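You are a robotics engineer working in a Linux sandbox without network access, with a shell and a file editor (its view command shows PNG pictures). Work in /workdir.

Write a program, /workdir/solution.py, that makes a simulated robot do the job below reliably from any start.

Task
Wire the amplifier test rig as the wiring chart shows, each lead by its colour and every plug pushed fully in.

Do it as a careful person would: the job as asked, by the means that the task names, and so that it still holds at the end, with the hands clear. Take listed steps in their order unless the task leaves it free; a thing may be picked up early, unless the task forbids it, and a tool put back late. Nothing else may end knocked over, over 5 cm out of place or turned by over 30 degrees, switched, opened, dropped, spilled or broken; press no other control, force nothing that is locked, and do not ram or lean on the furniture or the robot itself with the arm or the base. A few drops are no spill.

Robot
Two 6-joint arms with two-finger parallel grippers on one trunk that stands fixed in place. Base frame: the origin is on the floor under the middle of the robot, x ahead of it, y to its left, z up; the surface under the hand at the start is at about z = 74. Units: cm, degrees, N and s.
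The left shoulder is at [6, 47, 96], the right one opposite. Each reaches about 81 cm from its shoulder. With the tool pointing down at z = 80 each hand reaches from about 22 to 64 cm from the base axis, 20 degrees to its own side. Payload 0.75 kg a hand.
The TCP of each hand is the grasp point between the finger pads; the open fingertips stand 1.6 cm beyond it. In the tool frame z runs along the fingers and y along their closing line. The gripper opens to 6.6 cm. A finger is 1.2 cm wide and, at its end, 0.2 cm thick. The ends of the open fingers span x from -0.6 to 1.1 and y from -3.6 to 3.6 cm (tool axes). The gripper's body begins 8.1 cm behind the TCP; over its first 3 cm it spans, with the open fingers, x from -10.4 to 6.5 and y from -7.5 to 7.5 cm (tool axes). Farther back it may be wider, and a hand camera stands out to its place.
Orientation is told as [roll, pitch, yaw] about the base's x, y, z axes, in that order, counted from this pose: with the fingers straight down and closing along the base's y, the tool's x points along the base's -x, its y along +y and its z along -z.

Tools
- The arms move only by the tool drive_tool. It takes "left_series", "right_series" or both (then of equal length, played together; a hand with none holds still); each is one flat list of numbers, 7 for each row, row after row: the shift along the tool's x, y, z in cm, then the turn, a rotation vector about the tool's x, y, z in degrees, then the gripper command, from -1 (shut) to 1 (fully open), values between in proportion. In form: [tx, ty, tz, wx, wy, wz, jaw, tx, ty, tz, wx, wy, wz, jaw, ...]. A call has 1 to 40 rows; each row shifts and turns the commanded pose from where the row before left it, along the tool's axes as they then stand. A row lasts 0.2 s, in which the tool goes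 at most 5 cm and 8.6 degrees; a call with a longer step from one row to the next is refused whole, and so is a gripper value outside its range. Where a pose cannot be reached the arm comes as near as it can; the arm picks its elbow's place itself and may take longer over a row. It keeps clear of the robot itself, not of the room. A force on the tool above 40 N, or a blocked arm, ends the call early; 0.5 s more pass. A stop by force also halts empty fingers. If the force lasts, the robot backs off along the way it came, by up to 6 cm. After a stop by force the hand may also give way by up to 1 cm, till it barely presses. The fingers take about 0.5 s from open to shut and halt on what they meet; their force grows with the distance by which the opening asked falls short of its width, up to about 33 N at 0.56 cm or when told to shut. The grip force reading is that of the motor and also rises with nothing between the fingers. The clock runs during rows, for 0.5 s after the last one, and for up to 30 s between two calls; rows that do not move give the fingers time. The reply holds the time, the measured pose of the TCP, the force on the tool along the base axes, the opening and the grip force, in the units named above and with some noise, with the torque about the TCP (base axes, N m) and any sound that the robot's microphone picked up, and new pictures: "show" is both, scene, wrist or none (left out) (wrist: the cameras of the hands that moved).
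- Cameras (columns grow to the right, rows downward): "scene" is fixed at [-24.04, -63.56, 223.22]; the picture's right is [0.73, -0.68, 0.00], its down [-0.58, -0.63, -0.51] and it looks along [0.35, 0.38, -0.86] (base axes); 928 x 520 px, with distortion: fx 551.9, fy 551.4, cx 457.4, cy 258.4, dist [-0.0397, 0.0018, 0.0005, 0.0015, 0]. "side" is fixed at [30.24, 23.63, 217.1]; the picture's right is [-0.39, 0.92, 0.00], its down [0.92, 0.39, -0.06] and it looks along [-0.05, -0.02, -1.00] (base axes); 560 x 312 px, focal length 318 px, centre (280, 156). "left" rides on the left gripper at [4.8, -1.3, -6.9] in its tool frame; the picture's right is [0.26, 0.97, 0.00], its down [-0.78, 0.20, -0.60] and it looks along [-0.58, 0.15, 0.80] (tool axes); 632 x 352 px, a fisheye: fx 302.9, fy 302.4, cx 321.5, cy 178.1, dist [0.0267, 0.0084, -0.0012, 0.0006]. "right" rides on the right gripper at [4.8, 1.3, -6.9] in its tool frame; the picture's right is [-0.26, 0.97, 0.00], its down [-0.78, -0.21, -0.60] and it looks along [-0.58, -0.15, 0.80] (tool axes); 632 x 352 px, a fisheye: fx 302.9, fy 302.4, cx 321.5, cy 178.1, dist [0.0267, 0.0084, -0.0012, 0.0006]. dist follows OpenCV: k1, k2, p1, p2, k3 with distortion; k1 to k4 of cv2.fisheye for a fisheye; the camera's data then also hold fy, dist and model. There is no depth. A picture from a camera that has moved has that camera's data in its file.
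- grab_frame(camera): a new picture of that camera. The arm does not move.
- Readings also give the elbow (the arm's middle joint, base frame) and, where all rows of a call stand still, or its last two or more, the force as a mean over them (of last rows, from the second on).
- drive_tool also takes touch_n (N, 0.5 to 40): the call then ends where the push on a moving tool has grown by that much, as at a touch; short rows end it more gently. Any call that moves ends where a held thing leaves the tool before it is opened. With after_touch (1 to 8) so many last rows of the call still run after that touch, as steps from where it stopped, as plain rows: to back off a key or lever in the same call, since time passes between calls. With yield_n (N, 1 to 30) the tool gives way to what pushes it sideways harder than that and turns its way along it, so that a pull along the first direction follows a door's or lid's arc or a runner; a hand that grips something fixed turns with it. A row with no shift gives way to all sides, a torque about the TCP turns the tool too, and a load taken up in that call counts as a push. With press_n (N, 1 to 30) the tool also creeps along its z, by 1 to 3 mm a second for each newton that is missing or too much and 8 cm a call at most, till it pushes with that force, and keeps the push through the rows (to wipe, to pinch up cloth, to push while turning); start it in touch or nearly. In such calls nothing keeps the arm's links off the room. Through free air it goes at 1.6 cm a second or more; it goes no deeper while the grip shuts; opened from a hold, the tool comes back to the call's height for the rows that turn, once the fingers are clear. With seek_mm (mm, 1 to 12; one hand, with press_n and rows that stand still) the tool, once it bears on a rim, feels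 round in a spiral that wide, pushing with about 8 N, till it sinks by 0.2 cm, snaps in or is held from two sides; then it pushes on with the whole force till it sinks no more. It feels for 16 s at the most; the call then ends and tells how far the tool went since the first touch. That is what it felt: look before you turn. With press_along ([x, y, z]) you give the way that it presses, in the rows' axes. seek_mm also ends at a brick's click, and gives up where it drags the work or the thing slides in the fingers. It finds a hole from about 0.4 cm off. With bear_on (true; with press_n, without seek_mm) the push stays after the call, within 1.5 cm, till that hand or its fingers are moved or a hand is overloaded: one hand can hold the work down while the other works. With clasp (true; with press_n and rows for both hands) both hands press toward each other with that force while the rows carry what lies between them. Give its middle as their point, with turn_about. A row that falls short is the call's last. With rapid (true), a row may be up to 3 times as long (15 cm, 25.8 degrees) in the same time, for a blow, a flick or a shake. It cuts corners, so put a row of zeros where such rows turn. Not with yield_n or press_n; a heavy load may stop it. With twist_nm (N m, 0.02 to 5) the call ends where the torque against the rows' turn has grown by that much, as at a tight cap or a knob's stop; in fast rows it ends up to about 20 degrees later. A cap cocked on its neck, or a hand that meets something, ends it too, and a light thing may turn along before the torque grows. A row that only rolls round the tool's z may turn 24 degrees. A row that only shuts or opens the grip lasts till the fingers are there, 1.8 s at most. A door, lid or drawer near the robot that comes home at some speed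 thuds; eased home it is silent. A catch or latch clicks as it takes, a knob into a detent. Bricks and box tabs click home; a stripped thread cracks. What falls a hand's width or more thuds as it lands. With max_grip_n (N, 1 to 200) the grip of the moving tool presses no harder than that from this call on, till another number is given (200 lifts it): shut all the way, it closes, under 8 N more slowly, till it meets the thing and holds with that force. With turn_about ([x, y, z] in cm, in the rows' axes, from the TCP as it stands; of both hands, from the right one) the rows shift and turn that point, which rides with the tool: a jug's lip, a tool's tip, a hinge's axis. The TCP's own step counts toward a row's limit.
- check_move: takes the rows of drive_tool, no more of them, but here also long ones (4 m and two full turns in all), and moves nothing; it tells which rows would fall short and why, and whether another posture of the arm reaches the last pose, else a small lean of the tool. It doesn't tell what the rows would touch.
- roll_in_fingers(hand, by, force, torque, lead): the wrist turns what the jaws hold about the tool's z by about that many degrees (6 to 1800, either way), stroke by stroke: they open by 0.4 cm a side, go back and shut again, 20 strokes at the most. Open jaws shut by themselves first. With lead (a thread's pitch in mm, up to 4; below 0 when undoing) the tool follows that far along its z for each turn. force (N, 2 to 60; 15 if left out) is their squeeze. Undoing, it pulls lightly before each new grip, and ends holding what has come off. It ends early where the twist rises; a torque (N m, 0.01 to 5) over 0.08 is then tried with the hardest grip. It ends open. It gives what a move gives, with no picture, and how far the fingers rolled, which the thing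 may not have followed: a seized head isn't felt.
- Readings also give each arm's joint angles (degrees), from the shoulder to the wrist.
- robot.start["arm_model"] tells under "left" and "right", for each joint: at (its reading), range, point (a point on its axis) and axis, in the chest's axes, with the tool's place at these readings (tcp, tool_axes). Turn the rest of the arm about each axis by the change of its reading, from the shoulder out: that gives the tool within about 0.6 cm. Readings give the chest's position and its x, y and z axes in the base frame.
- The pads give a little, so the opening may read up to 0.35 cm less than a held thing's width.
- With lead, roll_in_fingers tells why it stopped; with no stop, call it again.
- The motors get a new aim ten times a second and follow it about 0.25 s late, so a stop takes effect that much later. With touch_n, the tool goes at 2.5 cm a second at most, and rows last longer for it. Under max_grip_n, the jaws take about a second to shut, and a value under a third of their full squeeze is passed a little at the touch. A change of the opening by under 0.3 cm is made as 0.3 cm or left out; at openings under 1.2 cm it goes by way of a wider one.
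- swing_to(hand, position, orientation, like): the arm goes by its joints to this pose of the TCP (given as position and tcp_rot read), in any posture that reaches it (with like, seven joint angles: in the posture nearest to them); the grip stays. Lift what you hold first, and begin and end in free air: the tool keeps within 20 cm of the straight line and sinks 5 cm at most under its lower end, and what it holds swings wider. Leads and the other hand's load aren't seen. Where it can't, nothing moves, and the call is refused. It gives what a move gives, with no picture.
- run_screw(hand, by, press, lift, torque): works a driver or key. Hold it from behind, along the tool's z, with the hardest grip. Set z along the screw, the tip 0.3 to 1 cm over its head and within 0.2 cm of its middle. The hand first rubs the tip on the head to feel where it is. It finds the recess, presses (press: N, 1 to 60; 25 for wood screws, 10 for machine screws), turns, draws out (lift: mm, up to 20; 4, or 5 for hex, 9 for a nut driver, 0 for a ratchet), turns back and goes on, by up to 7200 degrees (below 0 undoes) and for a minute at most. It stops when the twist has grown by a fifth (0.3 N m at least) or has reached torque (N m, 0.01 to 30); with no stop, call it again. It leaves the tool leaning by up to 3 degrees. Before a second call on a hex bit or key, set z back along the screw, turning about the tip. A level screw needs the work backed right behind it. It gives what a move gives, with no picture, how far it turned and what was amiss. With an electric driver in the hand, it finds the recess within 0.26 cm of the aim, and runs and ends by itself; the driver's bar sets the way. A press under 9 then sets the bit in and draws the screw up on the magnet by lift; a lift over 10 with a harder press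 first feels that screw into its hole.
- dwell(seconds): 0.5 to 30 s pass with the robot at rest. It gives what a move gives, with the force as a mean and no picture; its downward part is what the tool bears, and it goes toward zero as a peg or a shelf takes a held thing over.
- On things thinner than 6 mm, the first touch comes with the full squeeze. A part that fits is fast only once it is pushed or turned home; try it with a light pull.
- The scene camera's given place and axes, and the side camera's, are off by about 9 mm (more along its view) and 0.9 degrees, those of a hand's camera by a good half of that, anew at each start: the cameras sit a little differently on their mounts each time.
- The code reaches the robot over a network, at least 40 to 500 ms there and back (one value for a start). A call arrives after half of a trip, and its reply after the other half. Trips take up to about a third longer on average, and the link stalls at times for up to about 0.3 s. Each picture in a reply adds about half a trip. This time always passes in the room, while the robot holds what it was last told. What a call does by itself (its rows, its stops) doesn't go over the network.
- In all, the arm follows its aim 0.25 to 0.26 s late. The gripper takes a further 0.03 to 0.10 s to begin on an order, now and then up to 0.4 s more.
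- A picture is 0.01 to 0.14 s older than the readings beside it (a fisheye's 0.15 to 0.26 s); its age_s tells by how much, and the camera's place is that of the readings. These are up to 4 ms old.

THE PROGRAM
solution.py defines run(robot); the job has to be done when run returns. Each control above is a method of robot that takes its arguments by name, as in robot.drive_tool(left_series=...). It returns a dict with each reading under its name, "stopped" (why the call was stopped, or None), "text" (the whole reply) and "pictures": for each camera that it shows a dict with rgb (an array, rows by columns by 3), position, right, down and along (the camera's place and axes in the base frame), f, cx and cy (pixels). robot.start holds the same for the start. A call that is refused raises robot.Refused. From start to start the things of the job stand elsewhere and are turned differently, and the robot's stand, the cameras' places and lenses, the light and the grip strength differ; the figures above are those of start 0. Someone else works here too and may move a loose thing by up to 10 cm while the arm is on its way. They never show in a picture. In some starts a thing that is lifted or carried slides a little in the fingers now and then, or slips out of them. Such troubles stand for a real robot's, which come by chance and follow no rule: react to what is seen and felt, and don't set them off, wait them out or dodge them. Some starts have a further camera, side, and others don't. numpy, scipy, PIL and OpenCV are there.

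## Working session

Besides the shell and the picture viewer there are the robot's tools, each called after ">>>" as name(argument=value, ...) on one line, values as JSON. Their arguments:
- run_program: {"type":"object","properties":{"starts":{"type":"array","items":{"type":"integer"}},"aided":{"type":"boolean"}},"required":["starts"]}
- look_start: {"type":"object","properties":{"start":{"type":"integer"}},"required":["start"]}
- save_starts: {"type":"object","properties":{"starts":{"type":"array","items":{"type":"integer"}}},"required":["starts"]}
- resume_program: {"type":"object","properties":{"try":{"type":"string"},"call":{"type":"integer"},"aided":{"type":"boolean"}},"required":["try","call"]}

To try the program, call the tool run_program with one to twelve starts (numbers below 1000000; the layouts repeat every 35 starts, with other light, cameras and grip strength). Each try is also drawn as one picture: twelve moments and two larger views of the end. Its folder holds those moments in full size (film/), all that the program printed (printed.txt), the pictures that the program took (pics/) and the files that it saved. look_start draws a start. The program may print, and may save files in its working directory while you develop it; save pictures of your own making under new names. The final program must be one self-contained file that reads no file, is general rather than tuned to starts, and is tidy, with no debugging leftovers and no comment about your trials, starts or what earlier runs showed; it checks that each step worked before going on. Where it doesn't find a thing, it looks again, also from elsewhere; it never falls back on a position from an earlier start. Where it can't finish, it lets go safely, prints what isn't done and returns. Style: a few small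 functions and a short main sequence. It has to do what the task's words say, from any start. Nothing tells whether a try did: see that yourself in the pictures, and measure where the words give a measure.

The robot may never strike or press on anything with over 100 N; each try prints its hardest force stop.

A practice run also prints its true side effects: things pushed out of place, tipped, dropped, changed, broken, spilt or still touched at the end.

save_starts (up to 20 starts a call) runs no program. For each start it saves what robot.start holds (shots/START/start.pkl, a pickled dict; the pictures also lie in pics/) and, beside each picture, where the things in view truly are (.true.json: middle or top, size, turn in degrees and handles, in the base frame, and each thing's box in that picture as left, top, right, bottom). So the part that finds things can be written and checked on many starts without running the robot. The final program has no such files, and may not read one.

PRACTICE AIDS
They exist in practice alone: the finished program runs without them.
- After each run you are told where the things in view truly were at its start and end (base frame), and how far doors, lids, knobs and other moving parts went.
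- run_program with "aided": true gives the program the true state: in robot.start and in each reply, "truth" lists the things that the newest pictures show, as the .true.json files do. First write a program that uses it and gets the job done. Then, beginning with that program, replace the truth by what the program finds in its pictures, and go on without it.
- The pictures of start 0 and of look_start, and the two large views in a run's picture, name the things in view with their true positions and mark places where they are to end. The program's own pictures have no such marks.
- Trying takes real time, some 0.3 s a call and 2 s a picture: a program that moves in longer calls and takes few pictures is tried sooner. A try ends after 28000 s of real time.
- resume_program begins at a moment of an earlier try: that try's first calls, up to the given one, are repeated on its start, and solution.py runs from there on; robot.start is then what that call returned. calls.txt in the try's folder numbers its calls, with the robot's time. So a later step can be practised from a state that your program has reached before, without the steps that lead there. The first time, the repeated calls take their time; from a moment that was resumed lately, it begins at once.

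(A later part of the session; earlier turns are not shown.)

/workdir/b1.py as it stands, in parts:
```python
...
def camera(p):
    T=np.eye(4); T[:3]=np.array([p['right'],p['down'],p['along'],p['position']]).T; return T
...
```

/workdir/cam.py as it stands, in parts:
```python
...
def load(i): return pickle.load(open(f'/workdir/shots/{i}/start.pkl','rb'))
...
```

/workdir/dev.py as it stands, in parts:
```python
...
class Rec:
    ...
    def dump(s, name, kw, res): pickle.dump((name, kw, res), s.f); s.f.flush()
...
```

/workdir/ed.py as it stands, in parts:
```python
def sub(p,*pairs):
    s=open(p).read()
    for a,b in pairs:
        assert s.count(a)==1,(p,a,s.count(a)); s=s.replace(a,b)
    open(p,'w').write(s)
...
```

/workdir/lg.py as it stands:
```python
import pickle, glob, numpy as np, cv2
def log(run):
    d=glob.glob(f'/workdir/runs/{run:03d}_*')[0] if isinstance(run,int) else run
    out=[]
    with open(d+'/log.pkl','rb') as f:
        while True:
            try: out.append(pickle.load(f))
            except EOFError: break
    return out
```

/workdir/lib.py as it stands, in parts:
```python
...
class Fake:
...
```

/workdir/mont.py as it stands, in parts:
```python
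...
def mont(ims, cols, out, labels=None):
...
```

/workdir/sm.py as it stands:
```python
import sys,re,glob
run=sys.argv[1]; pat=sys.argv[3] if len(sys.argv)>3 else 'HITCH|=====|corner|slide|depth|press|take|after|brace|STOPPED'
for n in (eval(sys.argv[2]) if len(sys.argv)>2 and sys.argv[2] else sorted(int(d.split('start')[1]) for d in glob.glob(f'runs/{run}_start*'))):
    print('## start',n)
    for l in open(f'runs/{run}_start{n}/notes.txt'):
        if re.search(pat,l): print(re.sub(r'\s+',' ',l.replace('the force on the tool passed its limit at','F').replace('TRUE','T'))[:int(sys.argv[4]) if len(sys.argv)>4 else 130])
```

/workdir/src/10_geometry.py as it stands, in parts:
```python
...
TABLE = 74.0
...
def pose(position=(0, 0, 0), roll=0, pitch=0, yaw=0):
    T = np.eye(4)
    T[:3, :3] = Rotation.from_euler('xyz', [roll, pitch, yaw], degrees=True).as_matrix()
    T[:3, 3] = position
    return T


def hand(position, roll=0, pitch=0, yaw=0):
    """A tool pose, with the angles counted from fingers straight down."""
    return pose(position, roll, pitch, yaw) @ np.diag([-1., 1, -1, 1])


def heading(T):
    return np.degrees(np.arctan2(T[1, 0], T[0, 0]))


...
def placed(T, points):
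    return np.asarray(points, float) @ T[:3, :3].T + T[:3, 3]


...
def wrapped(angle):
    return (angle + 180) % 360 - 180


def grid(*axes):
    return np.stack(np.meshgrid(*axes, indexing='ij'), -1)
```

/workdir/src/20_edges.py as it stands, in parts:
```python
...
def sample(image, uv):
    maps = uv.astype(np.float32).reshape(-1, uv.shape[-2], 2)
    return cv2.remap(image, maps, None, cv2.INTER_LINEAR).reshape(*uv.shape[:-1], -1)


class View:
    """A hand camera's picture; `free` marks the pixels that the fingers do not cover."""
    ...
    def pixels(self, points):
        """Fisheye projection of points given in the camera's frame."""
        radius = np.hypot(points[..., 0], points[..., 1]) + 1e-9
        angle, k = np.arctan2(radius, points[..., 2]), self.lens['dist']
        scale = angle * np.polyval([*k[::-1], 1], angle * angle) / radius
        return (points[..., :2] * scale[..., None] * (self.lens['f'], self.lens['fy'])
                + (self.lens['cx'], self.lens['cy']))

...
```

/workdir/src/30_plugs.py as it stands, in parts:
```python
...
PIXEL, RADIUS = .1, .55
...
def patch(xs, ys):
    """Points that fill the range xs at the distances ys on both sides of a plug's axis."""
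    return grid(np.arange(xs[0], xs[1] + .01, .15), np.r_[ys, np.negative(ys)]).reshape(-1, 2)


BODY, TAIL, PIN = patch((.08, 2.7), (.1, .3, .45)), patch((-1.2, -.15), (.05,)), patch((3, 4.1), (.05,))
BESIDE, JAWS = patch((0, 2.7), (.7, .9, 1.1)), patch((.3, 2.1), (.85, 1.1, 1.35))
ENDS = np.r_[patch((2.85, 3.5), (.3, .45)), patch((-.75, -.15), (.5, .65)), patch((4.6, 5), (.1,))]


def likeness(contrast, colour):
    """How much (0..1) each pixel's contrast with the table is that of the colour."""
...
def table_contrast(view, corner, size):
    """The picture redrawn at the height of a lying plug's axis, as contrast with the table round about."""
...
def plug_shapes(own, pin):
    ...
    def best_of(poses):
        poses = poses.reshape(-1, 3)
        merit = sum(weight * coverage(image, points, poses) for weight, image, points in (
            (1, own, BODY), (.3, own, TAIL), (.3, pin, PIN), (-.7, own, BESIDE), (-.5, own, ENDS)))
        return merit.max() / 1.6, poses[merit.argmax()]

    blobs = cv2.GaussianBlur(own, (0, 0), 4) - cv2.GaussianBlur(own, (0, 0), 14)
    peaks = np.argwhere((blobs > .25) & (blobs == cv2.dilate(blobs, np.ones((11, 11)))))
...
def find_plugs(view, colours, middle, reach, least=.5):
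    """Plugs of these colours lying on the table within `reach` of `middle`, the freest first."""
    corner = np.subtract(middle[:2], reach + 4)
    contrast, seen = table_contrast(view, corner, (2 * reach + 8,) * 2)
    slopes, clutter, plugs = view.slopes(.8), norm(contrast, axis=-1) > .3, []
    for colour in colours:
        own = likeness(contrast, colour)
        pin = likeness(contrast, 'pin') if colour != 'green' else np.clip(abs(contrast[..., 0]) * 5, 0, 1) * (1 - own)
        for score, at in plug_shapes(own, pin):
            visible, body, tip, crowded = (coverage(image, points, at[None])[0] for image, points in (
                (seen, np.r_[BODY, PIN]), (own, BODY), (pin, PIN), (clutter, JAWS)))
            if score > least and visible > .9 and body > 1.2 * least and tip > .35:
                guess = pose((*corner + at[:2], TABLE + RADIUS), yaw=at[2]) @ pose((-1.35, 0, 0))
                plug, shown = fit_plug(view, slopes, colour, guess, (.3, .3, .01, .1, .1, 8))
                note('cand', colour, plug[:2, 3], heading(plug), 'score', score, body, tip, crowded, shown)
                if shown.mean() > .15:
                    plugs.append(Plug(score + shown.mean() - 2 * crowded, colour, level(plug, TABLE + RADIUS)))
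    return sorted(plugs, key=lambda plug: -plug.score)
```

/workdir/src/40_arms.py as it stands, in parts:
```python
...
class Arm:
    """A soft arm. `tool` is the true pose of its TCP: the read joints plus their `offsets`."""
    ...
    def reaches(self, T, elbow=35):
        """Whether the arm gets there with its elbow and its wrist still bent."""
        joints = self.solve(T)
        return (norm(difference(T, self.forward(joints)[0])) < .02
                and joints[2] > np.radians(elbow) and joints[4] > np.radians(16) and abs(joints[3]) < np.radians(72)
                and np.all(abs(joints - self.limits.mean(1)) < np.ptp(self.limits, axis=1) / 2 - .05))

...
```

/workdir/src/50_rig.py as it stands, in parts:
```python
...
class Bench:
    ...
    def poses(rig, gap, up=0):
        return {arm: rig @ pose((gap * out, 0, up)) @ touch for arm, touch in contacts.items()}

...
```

```bash
cd /workdir && cat pv.py fm.py ed.py; cat lib.py | head -60
```

```text
"""pv.py RUN 'start:call start:call ...' [cols] [scale]: hand pictures, turned upright"""
from lg import *; from mont import *
import sys
ims=[];lab=[];C={}
k=float(sys.argv[4]) if len(sys.argv)>4 else 1
for it in sys.argv[2].split():
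    n,i=map(int,it.split(':'))
    if n not in C: C={n:log(f'runs/{sys.argv[1]}_start{n}')}
    for s,p in C[n][i][2].get('pictures',{}).items():
        a=p['rgb'][...,::-1] if s in('scene','side') else p['rgb'][::-1,::-1,::-1]
        ims.append(cv2.resize(np.clip((a/255.)**.75*255,0,255).astype(np.uint8),None,fx=k,fy=k,interpolation=cv2.INTER_AREA)); lab.append(f'{n}:{i} {s}')
mont(ims,int(sys.argv[3]) if len(sys.argv)>3 else 2,'v/a.png',lab)
"""fm.py RUN 'start:idx ...' cols scale: film frames"""
import cv2,glob,sys; from mont import mont
ims=[];lab=[];k=float(sys.argv[4]) if len(sys.argv)>4 else 1
for it in sys.argv[2].split():
    n,i=map(int,it.split(':')); F=sorted(glob.glob(f'/workdir/runs/{sys.argv[1]}_start{n}/film/*')); ims.append(cv2.resize(cv2.imread(F[i]),None,fx=k,fy=k,interpolation=cv2.INTER_AREA)); lab.append(f'{n}:'+F[i].split('/')[-1][:-4])
mont(ims,int(sys.argv[3]),'v/a.png',lab)
def sub(p,*pairs):
    s=open(p).read()
    for a,b in pairs:
        assert s.count(a)==1,(p,a,s.count(a)); s=s.replace(a,b)
    open(p,'w').write(s)
def between(p,a,b,new):
    s=open(p).read(); i=s.index(a); j=s.index(b,i) if b else len(s); open(p,'w').write(s[:i]+new+s[j:])
import glob,pickle,numpy as np
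src=''.join(open(f).read() for f in sorted(glob.glob('/workdir/src/*.py')))
exec(src)
def note(*a): pass
DEG = np.array([1, 1, 1, 57.3, 57.3, 57.3])
np.set_printoptions(precision=2, suppress=True, linewidth=250)
class Fake:
    Refused=ValueError
    def __init__(s,n): s.start=pickle.load(open(f'/workdir/shots/{n}/start.pkl','rb'))
```

```bash
cd /workdir && cat > q6.py <<'E'
from lg import *
import collections
L=log('runs/041_start6')
for i in range(153,183):
    n,kw,r=L[i]; print(i,n,r.get('text','')[:260].replace('\n',' | '))
E
python q6.py | head -34; grep -h "HITCH" runs/04[01]_start*/notes.txt | cut -d' ' -f4- | sort | uniq -c | sort -rn | head -20
```

```text
153 check_move right hand would fall short: row 3, 4 (row 3: the arm would meet the robot's body; short by 3.4 cm and 14.0 degrees; no clear posture reaches the last pose from here)
154 check_move right hand would fall short: row 3, 4 (row 3: the arm would meet the robot's body; short by 3.6 cm and 14.0 degrees; no clear posture reaches the last pose from here)
155 check_move right hand would fall short: row 3, 4 (row 3: the arm would meet the robot's body; short by 3.0 cm and 12.0 degrees; no clear posture reaches the last pose from here)
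156 check_move right hand would fall short: row 3, 4 (row 3: the arm would meet the robot's body; short by 3.1 cm and 12.0 degrees; no clear posture reaches the last pose from here)
157 check_move right hand would fall short: row 3, 4 (row 3: the arm would meet the robot's body; short by 3.2 cm and 13.0 degrees; no clear posture reaches the last pose from here)
158 check_move right hand would fall short: row 3, 4 (row 3: the arm would meet the robot's body; short by 2.3 cm and 9.0 degrees; no clear posture reaches the last pose from here)
159 check_move right hand would fall short: row 3, 4 (row 3: the arm would meet the robot's body; short by 2.5 cm and 10.0 degrees; no clear posture reaches the last pose from here)
160 check_move right hand would fall short: row 3, 4 (row 3: the arm would meet the robot's body; short by 2.6 cm and 10.0 degrees; no clear posture reaches the last pose from here)
161 check_move right hand would fall short: row 3, 4 (row 3: the arm would meet the robot's body; short by 3.4 cm and 14.0 degrees; no clear posture reaches the last pose from here)
162 check_move right hand would fall short: row 3, 4 (row 3: the arm would meet the robot's body; short by 2.3 cm and 9.0 degrees; no clear posture reaches the last pose from here)
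163 check_move right hand would fall short: row 3, 4 (row 3: the arm would meet the robot's body; short by 2.7 cm and 11.0 degrees; no clear posture reaches the last pose from here)
164 check_move right hand would fall short: row 3, 4 (row 3: the arm would meet the robot's body; short by 3.1 cm and 12.0 degrees; no clear posture reaches the last pose from here)
165 check_move right hand would fall short: row 3, 4 (row 3: the arm would meet the robot's body; short by 1.0 cm and 4.0 degrees; no clear posture reaches the last pose from here)
166 check_move right hand would fall short: row 3, 4 (row 3: the arm would meet the robot's body; short by 1.6 cm and 6.0 degrees; no clear posture reaches the last pose from here)
167 check_move right hand would fall short: row 3, 4 (row 3: the arm would meet the robot's body; short by 2.4 cm and 10.0 degrees; no clear posture reaches the last pose from here)
168 check_move right hand would fall short: row 3, 4 (row 3: the arm would meet the robot's body; short by 3.3 cm and 14.0 degrees; no clear posture reaches the last pose from here)
169 check_move right hand would fall short: row 3, 4 (row 3: the arm would meet the robot's body; short by 2.1 cm and 9.0 degrees; no clear posture reaches the last pose from here)
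170 check_move right hand would fall short: row 3, 4 (row 3: the arm would meet the robot's body; short by 2.5 cm and 10.0 degrees; no clear posture reaches the last pose from here)
171 check_move right hand would fall short: row 3, 4 (row 3: the arm would meet the robot's body; short by 2.7 cm and 11.0 degrees; no clear posture reaches the last pose from here)
172 check_move right hand would fall short: row 3, 4 (row 3: the arm would meet the robot's body; short by 0.8 cm and 3.0 degrees; no clear posture reaches the last pose from here)
173 check_move right hand would fall short: row 3, 4 (row 3: the arm would meet the robot's body; short by 1.4 cm and 6.0 degrees; no clear posture reaches the last pose from here)
174 check_move right hand would fall short: row 3, 4 (row 3: the arm would meet the robot's body; short by 2.1 cm and 9.0 degrees; no clear posture reaches the last pose from here)
175 check_move right hand would fall short: row 3, 4 (row 3: the arm would meet the robot's body; short by 3.1 cm and 13.0 degrees; no clear posture reaches the last pose from here)
176 check_move right hand would fall short: row 3, 4 (row 3: the arm would meet the robot's body; short by 3.2 cm and 14.0 degrees; no clear posture reaches the last pose from here)
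177 check_move right hand would fall short: row 3, 4 (row 3: the arm would meet the robot's body; short by 2.0 cm and 8.0 degrees; no clear posture reaches the last pose from here)
178 check_move right hand would fall short: row 3, 4 (row 3: the arm would meet the robot's body; short by 2.3 cm and 10.0 degrees; no clear posture reaches the last pose from here)
179 check_move right hand would fall short: row 3, 4 (row 3: the arm would meet the robot's body; short by 2.7 cm and 11.0 degrees; no clear posture reaches the last pose from here)
180 check_move right hand would fall short: row 3, 4 (row 3: the arm would meet the robot's body; short by 0.6 cm and 2.0 degrees; no clear posture reaches the last pose from here)
181 check_move right hand would fall short: row 3, 4 (row 3: the arm would meet the robot's body; short by 1.3 cm and 5.0 degrees; no clear posture reaches the last pose from here)
182 check_move right hand would fall short: row 3, 4 (row 3: the arm would meet the robot's body; short by 2.0 cm and 8.0 degrees; no clear posture reaches the last pose from here)
     18 no loose yellow plug was found @ connect>fetch
     14 a place is out of reach @ connect>fetch>look_closely>choose_grip>first_lean
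      6 the arm was stopped @ connect>plug_in>set_in>press>drive
      4 the rig is not in sight @ connect>plug_in>set_in>sight_rig
      3 the arm was stopped @ set_in>line_up>go>move>drive
      3 the arm was stopped @ connect>plug_in>press_home>press>drive
      3 no loose red plug was found @ connect>fetch
      3 no loose green plug was found @ connect>fetch
      2 the red plug is not where it was seen @ connect>fetch>look_closely
      2 the plug has turned in the fingers @ connect>plug_in>set_in>present
      2 the plug fell out @ connect>plug_in
      2 the arm was stopped @ connect>fetch>take>set_jaws>drive
      1 the rig is not in sight @ slide_rig>locate_rig>sight_rig
      1 the rig is not in sight @ connect>locate_rig>sight_rig
      1 the plug was missed @ connect>fetch>take
      1 the plug does not go in @ connect>plug_in>set_in
      1 the green plug is not where it was seen @ connect>fetch>look_closely
      1 the arm was stopped @ slide_rig>shove>move>drive
      1 the arm was stopped @ plug_in>set_in>go>move>drive
      1 the arm was stopped @ connect>put_down>rise>move>drive
```

```bash
cd /workdir && ls shots/0 shots/0/pics; cat > q7.py <<'E'
import json,glob,numpy as np
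for n in range(35):
    T={}
    for f in glob.glob(f'shots/{n}/pics/*.true.json'):
        d=json.load(open(f))
        d=d if isinstance(d,list) else d.get('things',d)
        for t in d:
            if 'plug' in t['name']:
                c=t.get('centre') or t.get('middle'); T[(round(c[0]),round(c[1]))]=t['name'][0]
    print(n,' '.join(f'{v}({k[0]},{k[1]})' for k,v in sorted(T.items(),key=lambda kv:(kv[0][1]<0,kv[0][0]))))
E
python q7.py
```

```text
shots/0:
pics
start.pkl

shots/0/pics:
000_left.json
000_left.png
000_left.true.json
000_right.json
000_right.png
000_right.true.json
000_scene.json
000_scene.png
000_scene.true.json
000_side.json
000_side.png
000_side.true.json
0 b(26,74) b(29,76) b(29,59) b(33,59) b(36,60) b(40,60) b(24,-48) b(28,-48) j(36,-61) j(40,-60)
1 b(29,52) b(33,53) b(35,64) b(39,64) b(46,65) b(50,63) j(26,-63) j(30,-63) b(33,-64) b(37,-64)
2 b(28,57) b(32,57) b(33,66) b(37,67) b(42,66) b(46,67) j(24,-52) j(28,-52) b(34,-63) b(37,-64)
3 b(26,59) b(29,61) b(34,56) b(38,57) b(42,59) b(45,58) j(26,-62) j(30,-63) b(34,-66) b(37,-67)
4 b(25,69) b(29,69) b(31,60) b(34,58) b(40,73) b(44,72) j(26,-50) j(30,-51) b(34,-50) b(38,-51)
5 b(25,49) b(29,51) b(36,51) b(39,52) b(41,60) b(45,59) j(27,-69) j(30,-70) b(34,-63) b(38,-64)
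6 b(21,62) b(24,60) b(28,53) b(31,55) b(35,63) b(38,62) j(21,-65) j(25,-65) b(29,-62) b(33,-62)
7 b(20,59) b(24,61) b(25,44) b(29,44) b(38,54) b(41,52) j(21,-68) j(25,-68) b(29,-67) b(33,-67)
8 b(20,66) b(24,65) b(25,57) b(28,55) b(35,69) b(39,68) j(21,-55) j(24,-55) b(28,-56) b(32,-56)
9 b(22,65) b(25,67) b(30,52) b(34,53) b(36,68) b(40,69) j(21,-54) j(24,-55) b(28,-57) b(32,-57)
10 b(27,52) b(31,54) b(40,68) b(41,55) b(43,69) b(44,53) j(26,-60) j(30,-60) b(34,-61) b(38,-60)
11 b(22,65) b(26,67) b(37,56) b(40,67) b(41,55) b(43,65) j(21,-59) j(25,-59) b(29,-56) b(33,-60)
12 b(20,60) b(23,60) b(24,53) b(28,51) b(37,58) b(41,56) j(22,-68) j(26,-67) b(30,-60) b(33,-61)
13 b(25,56) b(29,57) b(36,51) b(40,50) b(45,59) b(48,59) j(28,-64) j(32,-63) b(33,-70) b(37,-70)
14 b(31,73) b(35,74) b(38,66) b(40,79) b(41,68) b(44,78) b(25,-41) b(29,-43) j(34,-46) j(38,-45)
15 b(19,62) b(23,62) b(34,50) b(38,52) b(40,65) b(43,68) b(28,-64) j(29,-56) j(32,-56) b(32,-64)
16 b(27,63) b(31,61) b(32,46) b(35,47) b(39,59) b(43,58) j(24,-59) j(28,-60) b(34,-69) b(38,-70)
17 b(34,72) b(36,62) b(38,71) b(40,63) b(44,68) b(48,68) j(25,-53) j(29,-52) b(33,-57) b(37,-57)
18 b(32,56) b(35,57) b(41,51) b(42,64) b(44,53) b(45,62) j(25,-70) j(29,-69) b(34,-70) b(38,-69)
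19 b(28,48) b(32,49) b(37,45) b(40,46) b(40,56) b(44,56) b(34,-74) j(35,-66) b(38,-74) j(39,-65)
20 b(25,54) b(28,54) b(37,54) b(41,53) b(44,61) b(48,60) j(24,-62) j(28,-62) b(32,-67) b(36,-67)
21 b(26,64) b(30,63) b(32,50) b(36,51) b(42,48) b(45,48) j(25,-61) j(29,-61) b(34,-68) b(38,-68)
22 b(26,62) b(30,63) b(31,52) b(34,54) b(42,64) b(45,65) j(22,-54) j(26,-55) b(30,-62) b(33,-63)
23 b(34,63) b(37,64) b(42,64) b(43,57) b(47,56) b(47,65) j(26,-60) j(30,-62) b(34,-56) b(38,-56)
24 b(20,69) b(24,68) b(26,56) b(29,54) b(39,68) b(41,71) j(23,-58) j(26,-58) b(29,-65) b(32,-64)
25 b(21,69) b(25,70) b(26,56) b(29,58) b(34,54) b(38,56) j(20,-60) j(23,-60) b(28,-59) b(32,-58)
26 b(24,65) b(28,66) b(34,62) b(38,62) b(41,71) b(45,72) j(21,-57) j(24,-58) b(29,-52) b(33,-52)
27 b(26,62) b(29,63) b(34,69) b(38,67) b(40,58) b(43,56) j(26,-52) j(30,-50) b(36,-53) b(38,-52)
28 b(23,60) b(27,60) b(37,50) b(40,49) b(42,64) b(46,66) j(20,-64) j(24,-63) b(29,-64) b(32,-64)
29 b(26,62) b(28,62) b(31,54) b(32,63) b(35,55) b(38,63) j(26,-59) j(30,-59) b(34,-57) b(37,-56)
30 b(21,62) b(24,64) b(29,69) b(33,68) b(38,70) b(42,71) j(21,-62) j(24,-62) b(29,-60) b(34,-62)
31 b(27,50) b(31,50) b(37,48) b(41,47) b(44,62) b(48,62) j(27,-68) j(31,-68) b(34,-68) b(36,-68)
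32 b(26,74) b(29,61) b(30,72) b(33,61) b(43,70) b(47,70) j(26,-58) j(29,-59) b(35,-60) b(39,-60)
33 b(33,79) b(34,67) b(36,80) b(38,66) b(46,78) b(50,76) j(28,-46) j(32,-46) b(34,-53) b(37,-51)
34 b(22,71) b(26,71) b(32,56) b(34,67) b(36,54) b(37,68) j(15,-62) j(19,-63) b(23,-56) b(27,-55)
```

```bash
cd /workdir && python sm.py 041 "[13]" "." 210 | awk '$1>=73 && $1<=81' | grep -v "cand\|rigfit"; python sm.py 041 "[34]" "." 210 | awk '$1>=64 && $1<=75' | grep -v "cand\|rigfit"; cat > q8.py <<'E'
from lib import *
r=Fake(6); a=Arm(r,'left'); print(np.degrees(a.limits))
for pitch in (0,-15,-30,-45,-60):
  for yaw in (0,-45,-75,-110):
    print(pitch,yaw,[max([z for z in range(90,140,2) if a.reaches(hand((x,y,z),pitch=pitch,yaw=yaw))],default=0) for x,y in((26,62),(31,62),(31,45),(31,35),(35,40))])
E
python q8.py
```

```text
73 t141 move l [ 26.2 34.7 80.4 0.6 -15.5 78.1] err [-0.1 0.17 -0.13 0.61 0.42 0.01] w 4.19 F [ 1. -2. 6.] lag [ 0.3 -0.2 -0.4 0.4 0.7 -0.3] v 4 
73 t141 close yellow (0, -15, 0) [26.22 34.91 74.55] 78.13 moved [-0.11 0.2 0. 0. 0. -0.15] T d[ 0.16 -0.4 0.05] yaw-0 tilt90 
74 t143 move l [ 26.3 36.2 77.8 0.3 -15.5 78.1] err [-0.12 0.13 -0.13 0.6 0.19 0.09] w 2.39 F [ 1. -2. 7.] lag [ 0.4 -0.2 -0.3 0.1 0.6 0.3] v 2 
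75 t144 move l [ 26.4 36.2 76.9 0.3 -15.6 78.2] err [-0.07 0.17 -0.14 0.64 0.14 0.1 ] w 2.39 F [ 1. -2. 6.] lag [ 0.4 -0.2 -0.3 -0. 0.6 0.4] v 0.50 
76 t145 move l [ 26.4 36.1 76.3 0.6 -14.7 78. ] err [-0.05 0.11 -0.1 -0.19 0.58 -0.01] w 2.39 F [ 0. -1. 6.] lag [ 0. -0. -0.3 0.4 0.4 -0.5] v 0.50 
77 t147 move l [ 26.4 36.2 75.8 0. -15.3 78.5] err [-0.03 0.2 0.07 0.27 -0.05 0.37] w 1.61 F [-2. -0. 20.] lag [-0.2 -0.4 -0.2 0.2 0.8 -0.1] v 0.50 P 
78 t148 STOPPED stopped in row 1 (left hand): F 40 N (the readings are from after the stop); the commanded pose is now the mea 
78 t148 HITCH the arm was stopped @ connect>fetch>take>set_jaws>drive 
79 t149 move l [ 26.3 36.2 87.1 0.5 -15.2 78.5] err [-0.14 -0.07 0.06 -0.02 0.44 0.34] w 1.04 F [ 0. 1. -9.] lag [0.1 0.8 0.4 0. 0.2 0.3] v 4 
80 t150 reset left [ 0.1 0.73 0.34 0.17 -0.01 0.18] 
81 t154 TEXT heard: thud 
81 t154 move l [37. 28.3 95.6 -0. 16. 0.5] err [ 0.04 0.19 -0.42 -0.05 0.95 0.53] w 6.60 F [-11. 6. -2.] lag [-0.3 0.2 0.7 -0. -0.2 0.2] v 4 
81 t154 ===== yellow DC + [31.16 30.06 74.55] 57.22 T d[ 0.43 -0.18 0.05] yaw-0 tilt90 
65 t119 move l [ 24.6 45.3 86.2 20.7 -14.2 84.1] err [ 0.02 0.21 -0.27 0.1 0.06 -0.25] w 4.19 F [ 2. -2. 4.] lag [-0.1 -0.3 -0.1 0.1 -0.3 -0.5] v 4 
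66 t121 move l [ 24.4 45.1 80.2 21.1 -14.5 84. ] err [-0.14 0.01 -0.22 0.48 0.36 -0.25] w 4.19 F [ 4. -0. 5.] lag [ 0.1 -0.1 -0.2 0.1 0.2 0.2] v 4 
66 t121 close yellow (0, -15, 20) [22.32 45.32 74.55] 90.52 moved [-0.09 0.1 0. 0. 0. 0.97] T d[ 0.13 -0.3 0.05] yaw-1 tilt90 
67 t122 move l [ 22.6 46.5 77.8 21. -14.3 85.1] err [-0.15 0.05 -0.25 0.26 0.35 -0.13] w 2.40 F [ 4. -2. 5.] lag [ 0.4 -0. -0.2 0.2 -0. 0. ] v 2 
68 t124 move l [ 22.7 46.5 76.9 21.3 -14. 84.9] err [-0.13 0.04 -0.32 -0.05 0.67 -0.24] w 2.40 F [-8. 1. 7.] lag [0.3 0.3 0.5 0. 0. 0.1] v 0.50 
69 t125 move l [ 22.5 46.6 76.4 21.7 -14.1 85.9] err [-0.34 0.16 -0.21 0.13 1.04 0.86] w 2.40 F [ 3. -2. 5.] lag [ 0.1 0.1 -0.3 0. 0.3 -0.4] v 0.50 
70 t126 move l [ 22.4 46.7 76.1 21.5 -14.3 85.8] err [-0.39 0.19 0.23 0.33 0.82 0.71] w 1.79 F [-0. -2. 29.] lag [-0.3 -0.3 -0.1 0.3 1.4 -0.4] v 0.50 P 
71 t127 STOPPED stopped in row 1 (left hand): F 43 N (the readings are from after the stop); the commanded pose is now the mea 
71 t127 HITCH the arm was stopped @ connect>fetch>take>set_jaws>drive 
72 t129 move l [ 22. 46.6 86.8 22.5 -14.2 85.2] err [-0.11 -0.09 -0.18 -0.11 0.49 -0.03] w 1.07 F [ -1. -1. -10.] lag [ 0.1 1. 0.7 -0.2 -0.4 0.2] v 4 
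73 t130 reset left [ 0.1 0.93 0.6 -0.11 -0.33 0.18] 
74 t132 TEXT heard: thud 
75 t134 move l [25.6 33.1 96.2 -0.5 14.5 -0.3] err [-0.38 -0.1 0.22 -0.51 -0.45 -0.2 ] w 6.59 F [-8. 6. -4.] lag [ 0.2 -0.3 1.2 -0.2 -0.4 0.4] v 4 
[[-175.  175.]
 [-104.   70.]
 [   2.  178.]
 [-175.  175.]
 [-105.  126.]
 [-175.  175.]]
0 0 [122, 122, 122, 122, 122]
0 -45 [122, 122, 122, 122, 122]
0 -75 [122, 122, 122, 122, 122]
0 -110 [122, 122, 122, 122, 122]
-15 0 [128, 128, 128, 128, 128]
-15 -45 [122, 124, 128, 128, 128]
-15 -75 [120, 120, 124, 126, 124]
-15 -110 [116, 116, 120, 122, 120]
-30 0 [132, 134, 134, 134, 134]
-30 -45 [124, 126, 132, 134, 132]
-30 -75 [116, 118, 126, 132, 128]
-30 -110 [112, 112, 118, 124, 120]
-45 0 [138, 138, 138, 138, 138]
-45 -45 [124, 128, 138, 138, 136]
-45 -75 [114, 116, 128, 136, 134]
-45 -110 [106, 106, 116, 124, 120]
-60 0 [138, 138, 138, 138, 138]
-60 -45 [124, 132, 138, 138, 138]
-60 -75 [110, 112, 132, 138, 136]
-60 -110 [100, 100, 112, 126, 118]
```

```bash
cd /workdir && cat harvest.py hv2.py; ls views | wc -l; ls views | head -5; cat k2.py; nproc; free -g | head -2
```

```text
"""harvest.py RUNDIR...: replay each run with its own program and keep the inputs of find_plugs"""
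import sys,os,pickle,re
for d in sys.argv[1:]:
    out='views/'+os.path.basename(d)+'.pkl'
    if os.path.exists(out): continue
    g={'__name__':'x'}; exec(open(d+'/solution.py').read(),g); got=[]; fp=g['find_plugs']
    def spy(view,colours,middle,reach):
        r=fp(view,colours,middle,reach)
        got.append(dict(pic=view.lens,w=view.opening,camera=view.camera,free=view.free.astype('uint8'),colours=list(colours),middle=middle,reach=reach,call=g['REC'].n,truth=g['REC'].last.get('truth',[]),found=[tuple(p) for p in r]))
        return r
    g['find_plugs']=spy; g['REPLAY']=(d,10**6); os.makedirs('/tmp/h',exist_ok=True); g['run'](None,'/tmp/h')
    os.makedirs('views',exist_ok=True); pickle.dump(got,open(out,'wb')); print(d,len(got))
"""hv2.py RUN_DIR...: replay each run's own solution.py and save every picture taken with a plug in the hand -> held/*.pkl"""
import sys,os,pickle
os.makedirs('/tmp/rp',exist_ok=True); os.makedirs('/workdir/held',exist_ok=True)
d=sys.argv[1].rstrip('/').split('/')[-1]
exec(open(f'/workdir/runs/{d}/solution.py').read())
REPLAY=('/workdir/runs/'+d,10**6); OUT=[]
_B=Bench.__init__
def _init(self,robot):
    global BENCH; BENCH=self; _B(self,robot)
Bench.__init__=_init
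_r=Arm.read
def read(self,reply):
    _r(self,reply)
    if self.picture is not None and getattr(self,'grip',None) is not None and .5<self.opening<1.2:
        f=sys._getframe(); loc={}
        while f: loc={**{k:v for k,v in f.f_locals.items() if k in('colour','socket')},**loc}; f=f.f_back
        OUT.append(dict(n=REC.n,run=d,side=self.side,picture=self.picture,opening=self.opening,tool=self.tool,mount=self.mount,grip=self.grip,rig=BENCH.rig,truth=[t for t in reply.get('truth',[]) if 'plug' in t['name']],**loc))
Arm.read=read
run(None,'/tmp/rp')
pickle.dump(OUT,open(f'/workdir/held/{d}.pkl','wb')); print(d,len(OUT))
6
034_start13.pkl
034_start7.pkl
036_start0.pkl
036_start13.pkl
036_start33.pkl
import sys,os,pickle
os.makedirs('/tmp/rp',exist_ok=True)
d=sys.argv[1]; exec(open(f'/workdir/runs/{d}/solution.py').read()); REPLAY=('/workdir/runs/'+d,int(sys.argv[2]))
_d=drive
def drive(commands,*a,**k):
    f=sys._getframe(1); nm=f.f_code.co_name+'<'+f.f_back.f_code.co_name
    if not(nm.startswith('press<') or nm=='bear<brace'): return _d(commands,*a,**k)
    arm=list(commands)[-1]; q0=arm.joints; c0=arm.command; c=commands[arm]
    try: _d(commands,*a,**k)
    finally:
        J=arm.forward(arm.joints)[1]; W=np.linalg.solve(J.T,STIFFNESS*(c-arm.joints+arm.lag.mean(0)))
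        print(REC.n,nm[:5],arm.side[0],'STOP'*bool(REC.last['stopped']),'dq',np.degrees(arm.joints-q0).round(1),'c-q',np.degrees(c-arm.joints).round(1),'pred',(-W[:3]).round(),(-W[3:]/100).round(1),'read',np.round(REC.last[arm.side+'_ft_force']),np.round(REC.last[arm.side+'_torque'],1))
run(None,'/tmp/rp')
2
               total        used        free      shared  buff/cache   available
Mem:               3           0           3           0           0           3
```

```bash
cd /workdir && sed -i 's/def spy(view,colours,middle,reach):/def spy(view,colours,middle,reach,*a):/; s/r=fp(view,colours,middle,reach)/r=fp(view,colours,middle,reach,*a)/; s/call=g/least=a,call=g/' harvest.py && (time (ls -d runs/040_start* runs/041_start* | xargs -P2 -n1 python harvest.py 2>&1 | grep -v "^calls")); du -sh views; df -h /workdir | tail -1; ls *.py | xargs grep -l "views/"
```

```text
runs/040_start0 4
runs/040_start1 4
runs/040_start2 4
Not done: the yellow lead is not fully in DC +
runs/040_start13 47
Not done: the yellow lead is not fully in DC +
runs/040_start3 47
runs/040_start33 22
runs/040_start34 4
runs/040_start4 16
runs/040_start5 29
runs/040_start6 6
runs/040_start7 4
runs/040_start8 10
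Not done: the yellow lead is not fully in DC +
runs/041_start10 8
runs/041_start11 10
runs/041_start13 10
runs/041_start3 8
runs/041_start4 8
Not done: the yellow lead is not fully in DC +
runs/041_start34 54
runs/041_start5 8
runs/041_start6 24
runs/041_start7 12
runs/041_start8 19
436M	views
/dev/vda        252G  5.9G   76G   8% /
harvest.py
w1.py
w2.py
w3.py
w4.py
real	2m39.412s
user	4m52.279s
sys	0m17.474s
```

```bash
cd /workdir && cat > w5.py <<'E'
from lib import *
import sys,os
from multiprocessing import Pool
def job(f):
    out=[];seen=[]
    for d in pickle.load(open(f,'rb')):
        key=np.r_[d['camera'][:3,3],d['camera'][:3,2]*20]
        if any(norm(key-k)<1.5 for k in seen): continue
        seen.append(key)
        v=View(d['pic'],d['w']); v.camera=d['camera']; v.free=d['free'].astype('float32')
        cols=['yellow','red','black'] if v.camera[1,3]>0 else ['green','blue','white']
        if d['reach']<10: cols=d['colours']
        ts=[t for t in d['truth'] if 'plug' in t['name']]
        for p in find_plugs(v,cols,d['middle'],d['reach'],*d.get('least',())):
            c=placed(p.pose,(1.75,0,0)); t=min(ts,key=lambda t:norm(t['centre']-c)) if ts else None
            dist=norm(t['centre']-c) if t else 99; yaw=wrapped(t['yaw']+90-heading(p.pose)) if t else 0
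            out.append((os.path.basename(f)[:-4],d['call'],d['reach'],p.colour,p.score,dist,yaw,t['centre'][2] if t else 0,*p.pose[:2,3],heading(p.pose)))
    return out
if __name__=='__main__':
    R=sum(Pool(2).map(job,sorted(glob.glob('views/04*.pkl'))+glob.glob('views/036*')),[]); pickle.dump(R,open('w5.pkl','wb'))
    for c in ['yellow','red','black','green','blue','white']:
        for near in (0,1):
            S=[r for r in R if r[3]==c and (r[2]<10)==near]
            ok=[r for r in S if r[5]<2.6 and abs(r[6])<25]; rev=[r for r in S if r[5]<3 and abs(r[6])>150]
            print(c,near,'n',len(S),'ok',len(ok),'rev',len(rev),'other',len(S)-len(ok)-len(rev))
    for r in R:
        if r[5]<3 and abs(r[6])>150: print(r[:4],np.round(r[4:],1))
E
time python w5.py
```

```text
yellow 0 n 93 ok 75 rev 3 other 15
yellow 1 n 75 ok 60 rev 13 other 2
red 0 n 109 ok 106 rev 3 other 0
red 1 n 24 ok 21 rev 3 other 0
black 0 n 251 ok 146 rev 4 other 101
black 1 n 7 ok 4 rev 3 other 0
green 0 n 73 ok 69 rev 1 other 3
green 1 n 38 ok 35 rev 3 other 0
blue 0 n 66 ok 66 rev 0 other 0
blue 1 n 7 ok 7 rev 0 other 0
white 0 n 64 ok 11 rev 0 other 53
white 1 n 16 ok 6 rev 0 other 10
('040_start0', 52, 22, 'black') [   1.5    0.2  178.9   74.7   28.2   59.5 -120.9]
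('040_start0', 52, 22, 'black') [  1.5   0.3 179.8  74.6  30.4  58.  -88.8]
('040_start0', 52, 22, 'red') [  1.3   0.3 179.1  74.6  34.9  55.7  52.9]
('040_start0', 52, 22, 'yellow') [  0.6   1.  179.1  74.6  29.7  75.  114.9]
('040_start0', 54, 6, 'red') [   1.4    0.2 -180.    74.6   34.7   55.9   52. ]
('040_start1', 60, 6, 'yellow') [   1.3    1.6  180.    74.6   30.2   36.4 -114. ]
('040_start13', 27, 6, 'yellow') [   1.3    0.7 -179.7   74.6   25.1   54.5  111.7]
('040_start5', 27, 6, 'yellow') [   1.2    1.8 -179.7   74.6   25.2   49.   113.7]
('041_start10', 59, 22, 'yellow') [   1.3    1.3  179.1   74.6   27.9   42.9 -101.1]
('041_start10', 63, 6, 'yellow') [   1.1    0.9  179.8   74.6   27.9   43.4 -101.8]
('041_start10', 177, 6, 'green') [  1.    1.1 172.   74.6  27.9 -39.9 110. ]
('041_start11', 29, 6, 'yellow') [   1.3    1.2 -179.4   74.6   22.2   64.4  122.4]
('041_start11', 107, 6, 'green') [  0.9   1.  171.4  74.6  20.9 -58.5 -71.4]
('041_start34', 29, 6, 'yellow') [   1.2    1.  -179.6   74.6   21.7   70.5   88.6]
('041_start34', 29, 6, 'yellow') [   1.1    1.2 -179.9   74.6   21.8   70.6   88.9]
('041_start34', 66, 6, 'yellow') [  1.2   0.9 178.7  74.6  22.3  48.1 -88.7]
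('041_start4', 63, 6, 'yellow') [   1.     1.2 -178.5   74.6   29.2   47.5 -103.5]
('041_start6', 30, 6, 'yellow') [  1.2   1.4 179.9  74.6  21.   61.7  62.1]
('041_start6', 216, 22, 'green') [   0.9    2.3 -178.3   74.6   19.3  -37.8   88.3]
('036_start0', 195, 22, 'red') [   1.6    0.4 -178.8   74.6   32.5   61.3   47.8]
('036_start0', 195, 22, 'black') [   0.9    0.2 -179.6   74.7   27.6   58.4 -105.4]
('036_start0', 195, 22, 'black') [   0.9    0.2 -180.    74.6   29.7   57.5  -75. ]
('036_start0', 197, 6, 'red') [   1.4    0.3 -178.3   74.6   32.4   61.5   47.3]
('036_start0', 273, 6, 'black') [   1.5    0.2 -179.1   74.6   29.5   57.6  -74.9]
('036_start0', 273, 6, 'black') [   1.4    0.2 -178.9   74.6   29.5   57.6  -75.1]
('036_start0', 273, 6, 'black') [  0.9   0.4 174.   74.7  27.2  58.4 -99. ]
('036_start13', 80, 6, 'yellow') [   1.3    0.6 -179.7   74.6   25.1   54.4  111.7]
('036_start13', 80, 6, 'yellow') [   1.2    1.1 -179.7   74.6   24.9   54.9  111.7]
('036_start13', 180, 22, 'red') [  1.2   0.4 179.3  74.6  33.1  43.4  50.7]
('036_start13', 182, 6, 'red') [  1.6   0.4 179.9  74.6  33.   43.5  50.1]
('036_start33', 27, 22, 'yellow') [  0.5   2.9 178.5  74.6  35.5  67.7  68.5]
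('036_start33', 29, 6, 'yellow') [  1.    1.4 180.   74.6  38.3  64.6  67. ]
('036_start33', 319, 6, 'green') [  1.    1.2 173.7  74.6  29.  -22.5 134.3]
real	0m26.281s
user	0m47.499s
sys	0m2.509s
```

```bash
cd /workdir && cp -r src src_old6 && cat > /tmp/e.py <<'E'
import sys; sys.path.insert(0,'/workdir')
from ed import *
p='src/30_plugs.py'
sub(p,("""patch((4.6, 5), (.1,))]
""","""patch((4.6, 5), (.1,))]
CABLE, BEYOND = patch((-3.2, -2.6), (0,)), patch((5.3, 5.9), (0,))
"""),
("""            (1, own, BODY), (.3, own, TAIL), (.3, pin, PIN), (-.7, own, BESIDE), (-.5, own, ENDS)))
        return merit.max() / 1.6, poses[merit.argmax()]

""","""            (1, own, BODY), (.3, own, TAIL), (.3, pin, PIN), (-.7, own, BESIDE), (-.5, own, ENDS),
            (.15, widened, CABLE), (-.15, widened, BEYOND)))
        return merit.max() / 1.7, poses[merit.argmax()]

    widened = cv2.dilate(own, cv2.getStructuringElement(cv2.MORPH_ELLIPSE, (11, 11)))
"""),
("""    return sorted(plugs, key=lambda plug: -plug.score)
""","""    plugs.sort(key=lambda plug: -plug.score)
    middles = [placed(plug.pose, (1.35, 0, 0)) for plug in plugs]
    return [plug for i, plug in enumerate(plugs) if all(norm(middles[i] - better) > 1 for better in middles[:i])]
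"""))
E
python /tmp/e.py; python w5.py
```

```text
yellow 0 n 84 ok 76 rev 0 other 8
yellow 1 n 53 ok 47 rev 5 other 1
red 0 n 107 ok 104 rev 3 other 0
red 1 n 19 ok 16 rev 3 other 0
black 0 n 187 ok 102 rev 4 other 81
black 1 n 6 ok 4 rev 2 other 0
green 0 n 61 ok 59 rev 0 other 2
green 1 n 26 ok 26 rev 0 other 0
blue 0 n 62 ok 62 rev 0 other 0
blue 1 n 5 ok 5 rev 0 other 0
white 0 n 55 ok 9 rev 0 other 46
white 1 n 13 ok 5 rev 0 other 8
('040_start0', 52, 22, 'black') [   1.6    0.2  178.9   74.7   28.2   59.5 -120.9]
('040_start0', 52, 22, 'black') [  1.5   0.3 179.8  74.6  30.4  58.  -88.8]
('040_start0', 52, 22, 'red') [  1.3   0.3 179.1  74.6  34.9  55.7  52.9]
('040_start0', 54, 6, 'red') [   1.5    0.2 -180.    74.6   34.7   55.9   52. ]
('040_start13', 27, 6, 'yellow') [   1.2    0.7 -179.7   74.6   25.1   54.5  111.7]
('040_start5', 27, 6, 'yellow') [   1.2    1.8 -179.7   74.6   25.2   49.   113.7]
('041_start11', 29, 6, 'yellow') [   1.2    1.2 -179.4   74.6   22.2   64.4  122.4]
('041_start34', 29, 6, 'yellow') [   1.1    1.  -179.6   74.6   21.7   70.5   88.6]
('036_start0', 195, 22, 'red') [   1.6    0.4 -178.8   74.6   32.5   61.3   47.8]
('036_start0', 195, 22, 'black') [   0.9    0.2 -180.    74.6   29.7   57.5  -75. ]
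('036_start0', 195, 22, 'black') [   0.9    0.2 -179.6   74.7   27.6   58.4 -105.4]
('036_start0', 197, 6, 'red') [   1.5    0.3 -178.3   74.6   32.4   61.5   47.3]
('036_start0', 273, 6, 'black') [   1.5    0.2 -179.1   74.6   29.5   57.6  -74.9]
('036_start0', 273, 6, 'black') [   1.2    0.3  179.1   74.7   27.5   58.3 -104.1]
('036_start13', 80, 6, 'yellow') [   1.2    0.6 -179.7   74.6   25.1   54.4  111.7]
('036_start13', 180, 22, 'red') [  1.3   0.4 179.3  74.6  33.1  43.4  50.7]
('036_start13', 182, 6, 'red') [  1.6   0.4 179.9  74.6  33.   43.5  50.1]
```

```bash
cd /workdir && cat > w6.py <<'E'
from lib import *; from mont import mont
import sys
ims=[];lab=[]
for it in sys.argv[1].split():
    f,c=it.split(':'); d=[d for d in pickle.load(open(f'views/{f}.pkl','rb')) if d['call']==int(c)][0]
    v=View(d['pic'],d['w']); v.camera=d['camera']; v.free=d['free'].astype('float32')
    col=sys.argv[2] if len(sys.argv)>2 else d['colours'][0]; r=d['reach']; corner=np.subtract(d['middle'][:2],r+4)
    con,seen=table_contrast(v,corner,(2*r+8,)*2); own=likeness(con,col); pin=likeness(con,'pin')
    axes=[c+np.arange(0,2*r+8,PIXEL) for c in corner]; uv=v.pixels(placed(inv(v.camera),grid(*axes,[TABLE+RADIUS])[:,:,0]))
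    rgb=sample(d['pic']['rgb'],uv)[...,::-1]; rgb=np.clip((rgb/255.)**.7*255,0,255).astype('uint8')*seen[...,None]
    m=(np.dstack([pin*0,own,pin])*255).astype('uint8'); k=2 if r<10 else .8
    a,b=(cv2.resize(x,None,fx=k,fy=k) for x in (rgb,m))
    for p in find_plugs(v,[col],d['middle'],r,*d.get('least',())):
        q=((placed(p.pose,[(0,0,0),(4.3,0,0)])[:,:2]-corner)/PIXEL*k)[:,::-1].astype(int); cv2.arrowedLine(b,tuple(q[0]),tuple(q[1]),(255,0,0),1)
    ims+=[a,b]; lab+=[it,'']
mont(ims,4,'v/a.png',lab)
E
python w6.py "040_start13:27 040_start5:27 041_start11:29 041_start34:29"
```

```text
(no output)
```

View /workdir/v/a.png

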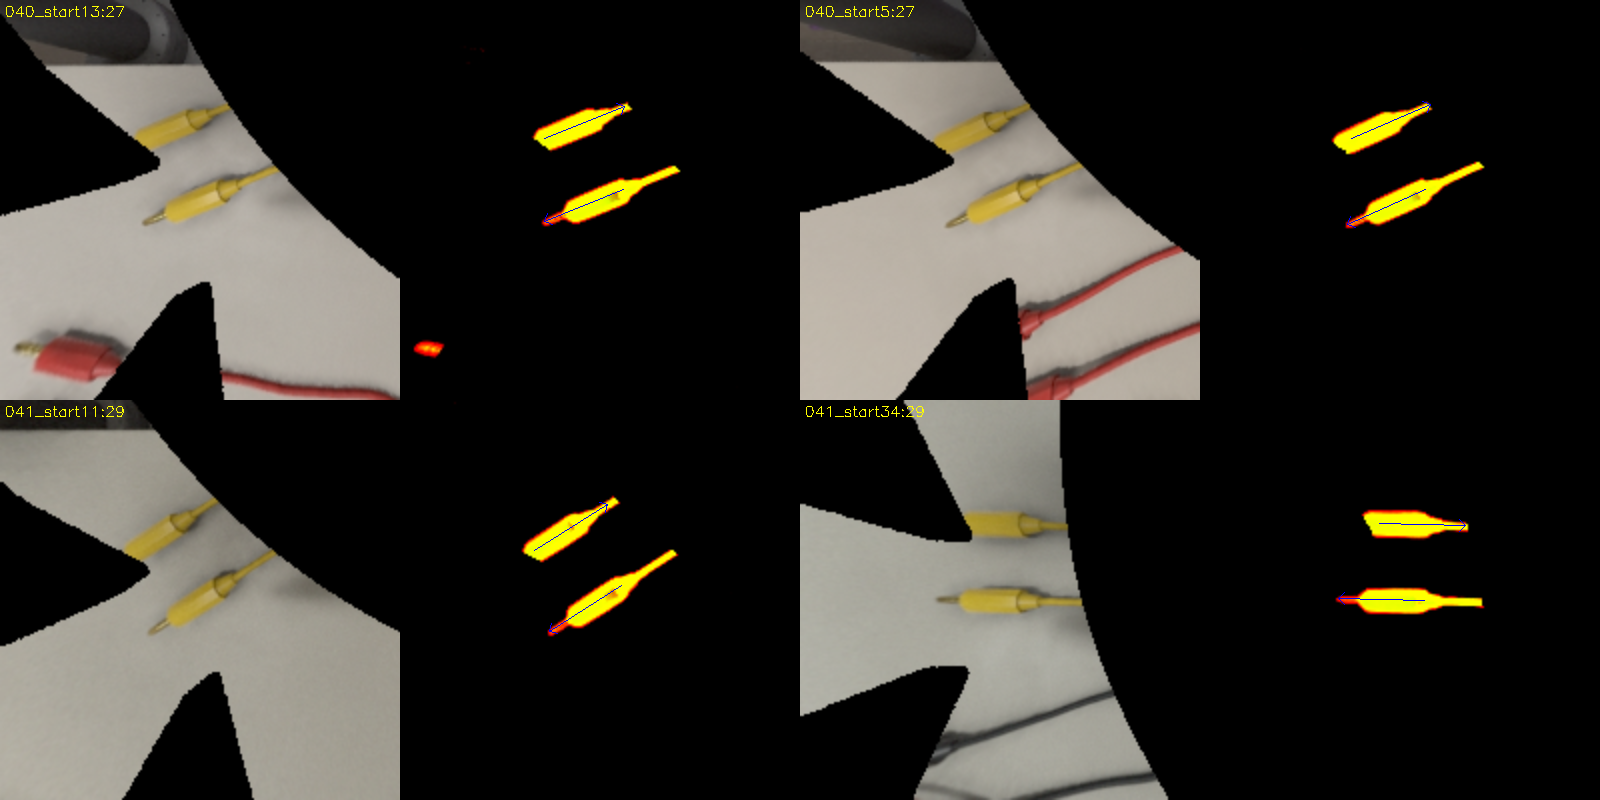

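```bash
cd /workdir && cat > /tmp/e.py <<'E'
import sys; sys.path.insert(0,'/workdir')
from ed import *
p='src/30_plugs.py'
sub(p,("""        pin = likeness(contrast, 'pin') if colour != 'green' else np.clip(abs(contrast[..., 0]) * 5, 0, 1) * (1 - own)
""","""        pin = (likeness(contrast, 'pin') if colour != 'green' else np.clip(abs(contrast[..., 0]) * 5, 0, 1))
        pin = pin * (1 - own * (colour in ('yellow', 'green')))
"""))
E
python /tmp/e.py; python w5.py | grep -v "red')\|black')"; python - <<'E'
import pickle,numpy as np
R=pickle.load(open('/workdir/w5.pkl','rb'))
for c in ('black','yellow'):
  S=[r for r in R if r[3]==c and not (r[5]<2.6 and (abs(r[6])<25 or abs(r[6])>150))]
  print(c,len(S))
  for r in S[:14]: print(r[:3],np.round(r[4:],1))
E
```

```text
yellow 0 n 76 ok 76 rev 0 other 0
yellow 1 n 43 ok 42 rev 0 other 1
red 0 n 107 ok 104 rev 3 other 0
red 1 n 19 ok 16 rev 3 other 0
black 0 n 187 ok 102 rev 4 other 81
black 1 n 6 ok 4 rev 2 other 0
green 0 n 61 ok 59 rev 0 other 2
green 1 n 26 ok 26 rev 0 other 0
blue 0 n 62 ok 62 rev 0 other 0
blue 1 n 5 ok 5 rev 0 other 0
white 0 n 55 ok 9 rev 0 other 46
white 1 n 13 ok 5 rev 0 other 8
black 81
('040_start13', 60, 22) [  0.5  17.6 -90.5  78.3  20.8  10.1  90.5]
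('040_start13', 60, 22) [  -0.3   18.7  107.8   78.3   20.9   17.6 -107.8]
('040_start13', 60, 22) [  -0.4   12.5  100.1   78.3   38.4   24.8 -100.1]
('040_start13', 61, 22) [ -0.5  18.2 156.3  74.6  38.2  30.3 100.7]
('040_start13', 63, 22) [-1.000e-01  1.920e+01  1.578e+02  7.460e+01  3.840e+01  2.930e+01
  9.920e+01]
('040_start13', 63, 22) [ -0.4  11.4  99.1  78.3  38.5  23.6 -99.1]
('040_start13', 64, 22) [  -0.2   16.2 -100.3   78.3   38.3   25.1  100.3]
('040_start13', 64, 22) [ -0.9   4.9  74.4  78.3  40.   14.8 -74.4]
('040_start13', 65, 22) [  0.1  12.1  98.3  78.3  38.2  24.3 -98.3]
('040_start13', 65, 22) [  0.1  13.5  95.9  78.3  37.9  25.8 -95.9]
('040_start13', 65, 22) [  0.   18.4 157.   74.6  38.1  30.1 100. ]
('040_start13', 65, 22) [  -0.2   17.5  100.    78.3   38.5   -4.3 -100. ]
('040_start3', 57, 22) [  -0.3   14.9  101.    78.3   38.9   27.4 -101. ]
('040_start3', 58, 22) [ -0.7  11.5  99.6  78.3  38.7  23.9 -99.6]
yellow 1
('041_start7', 109, 6) [  1.5   0.6 -91.3  74.8  30.1  29.    7.3]
```

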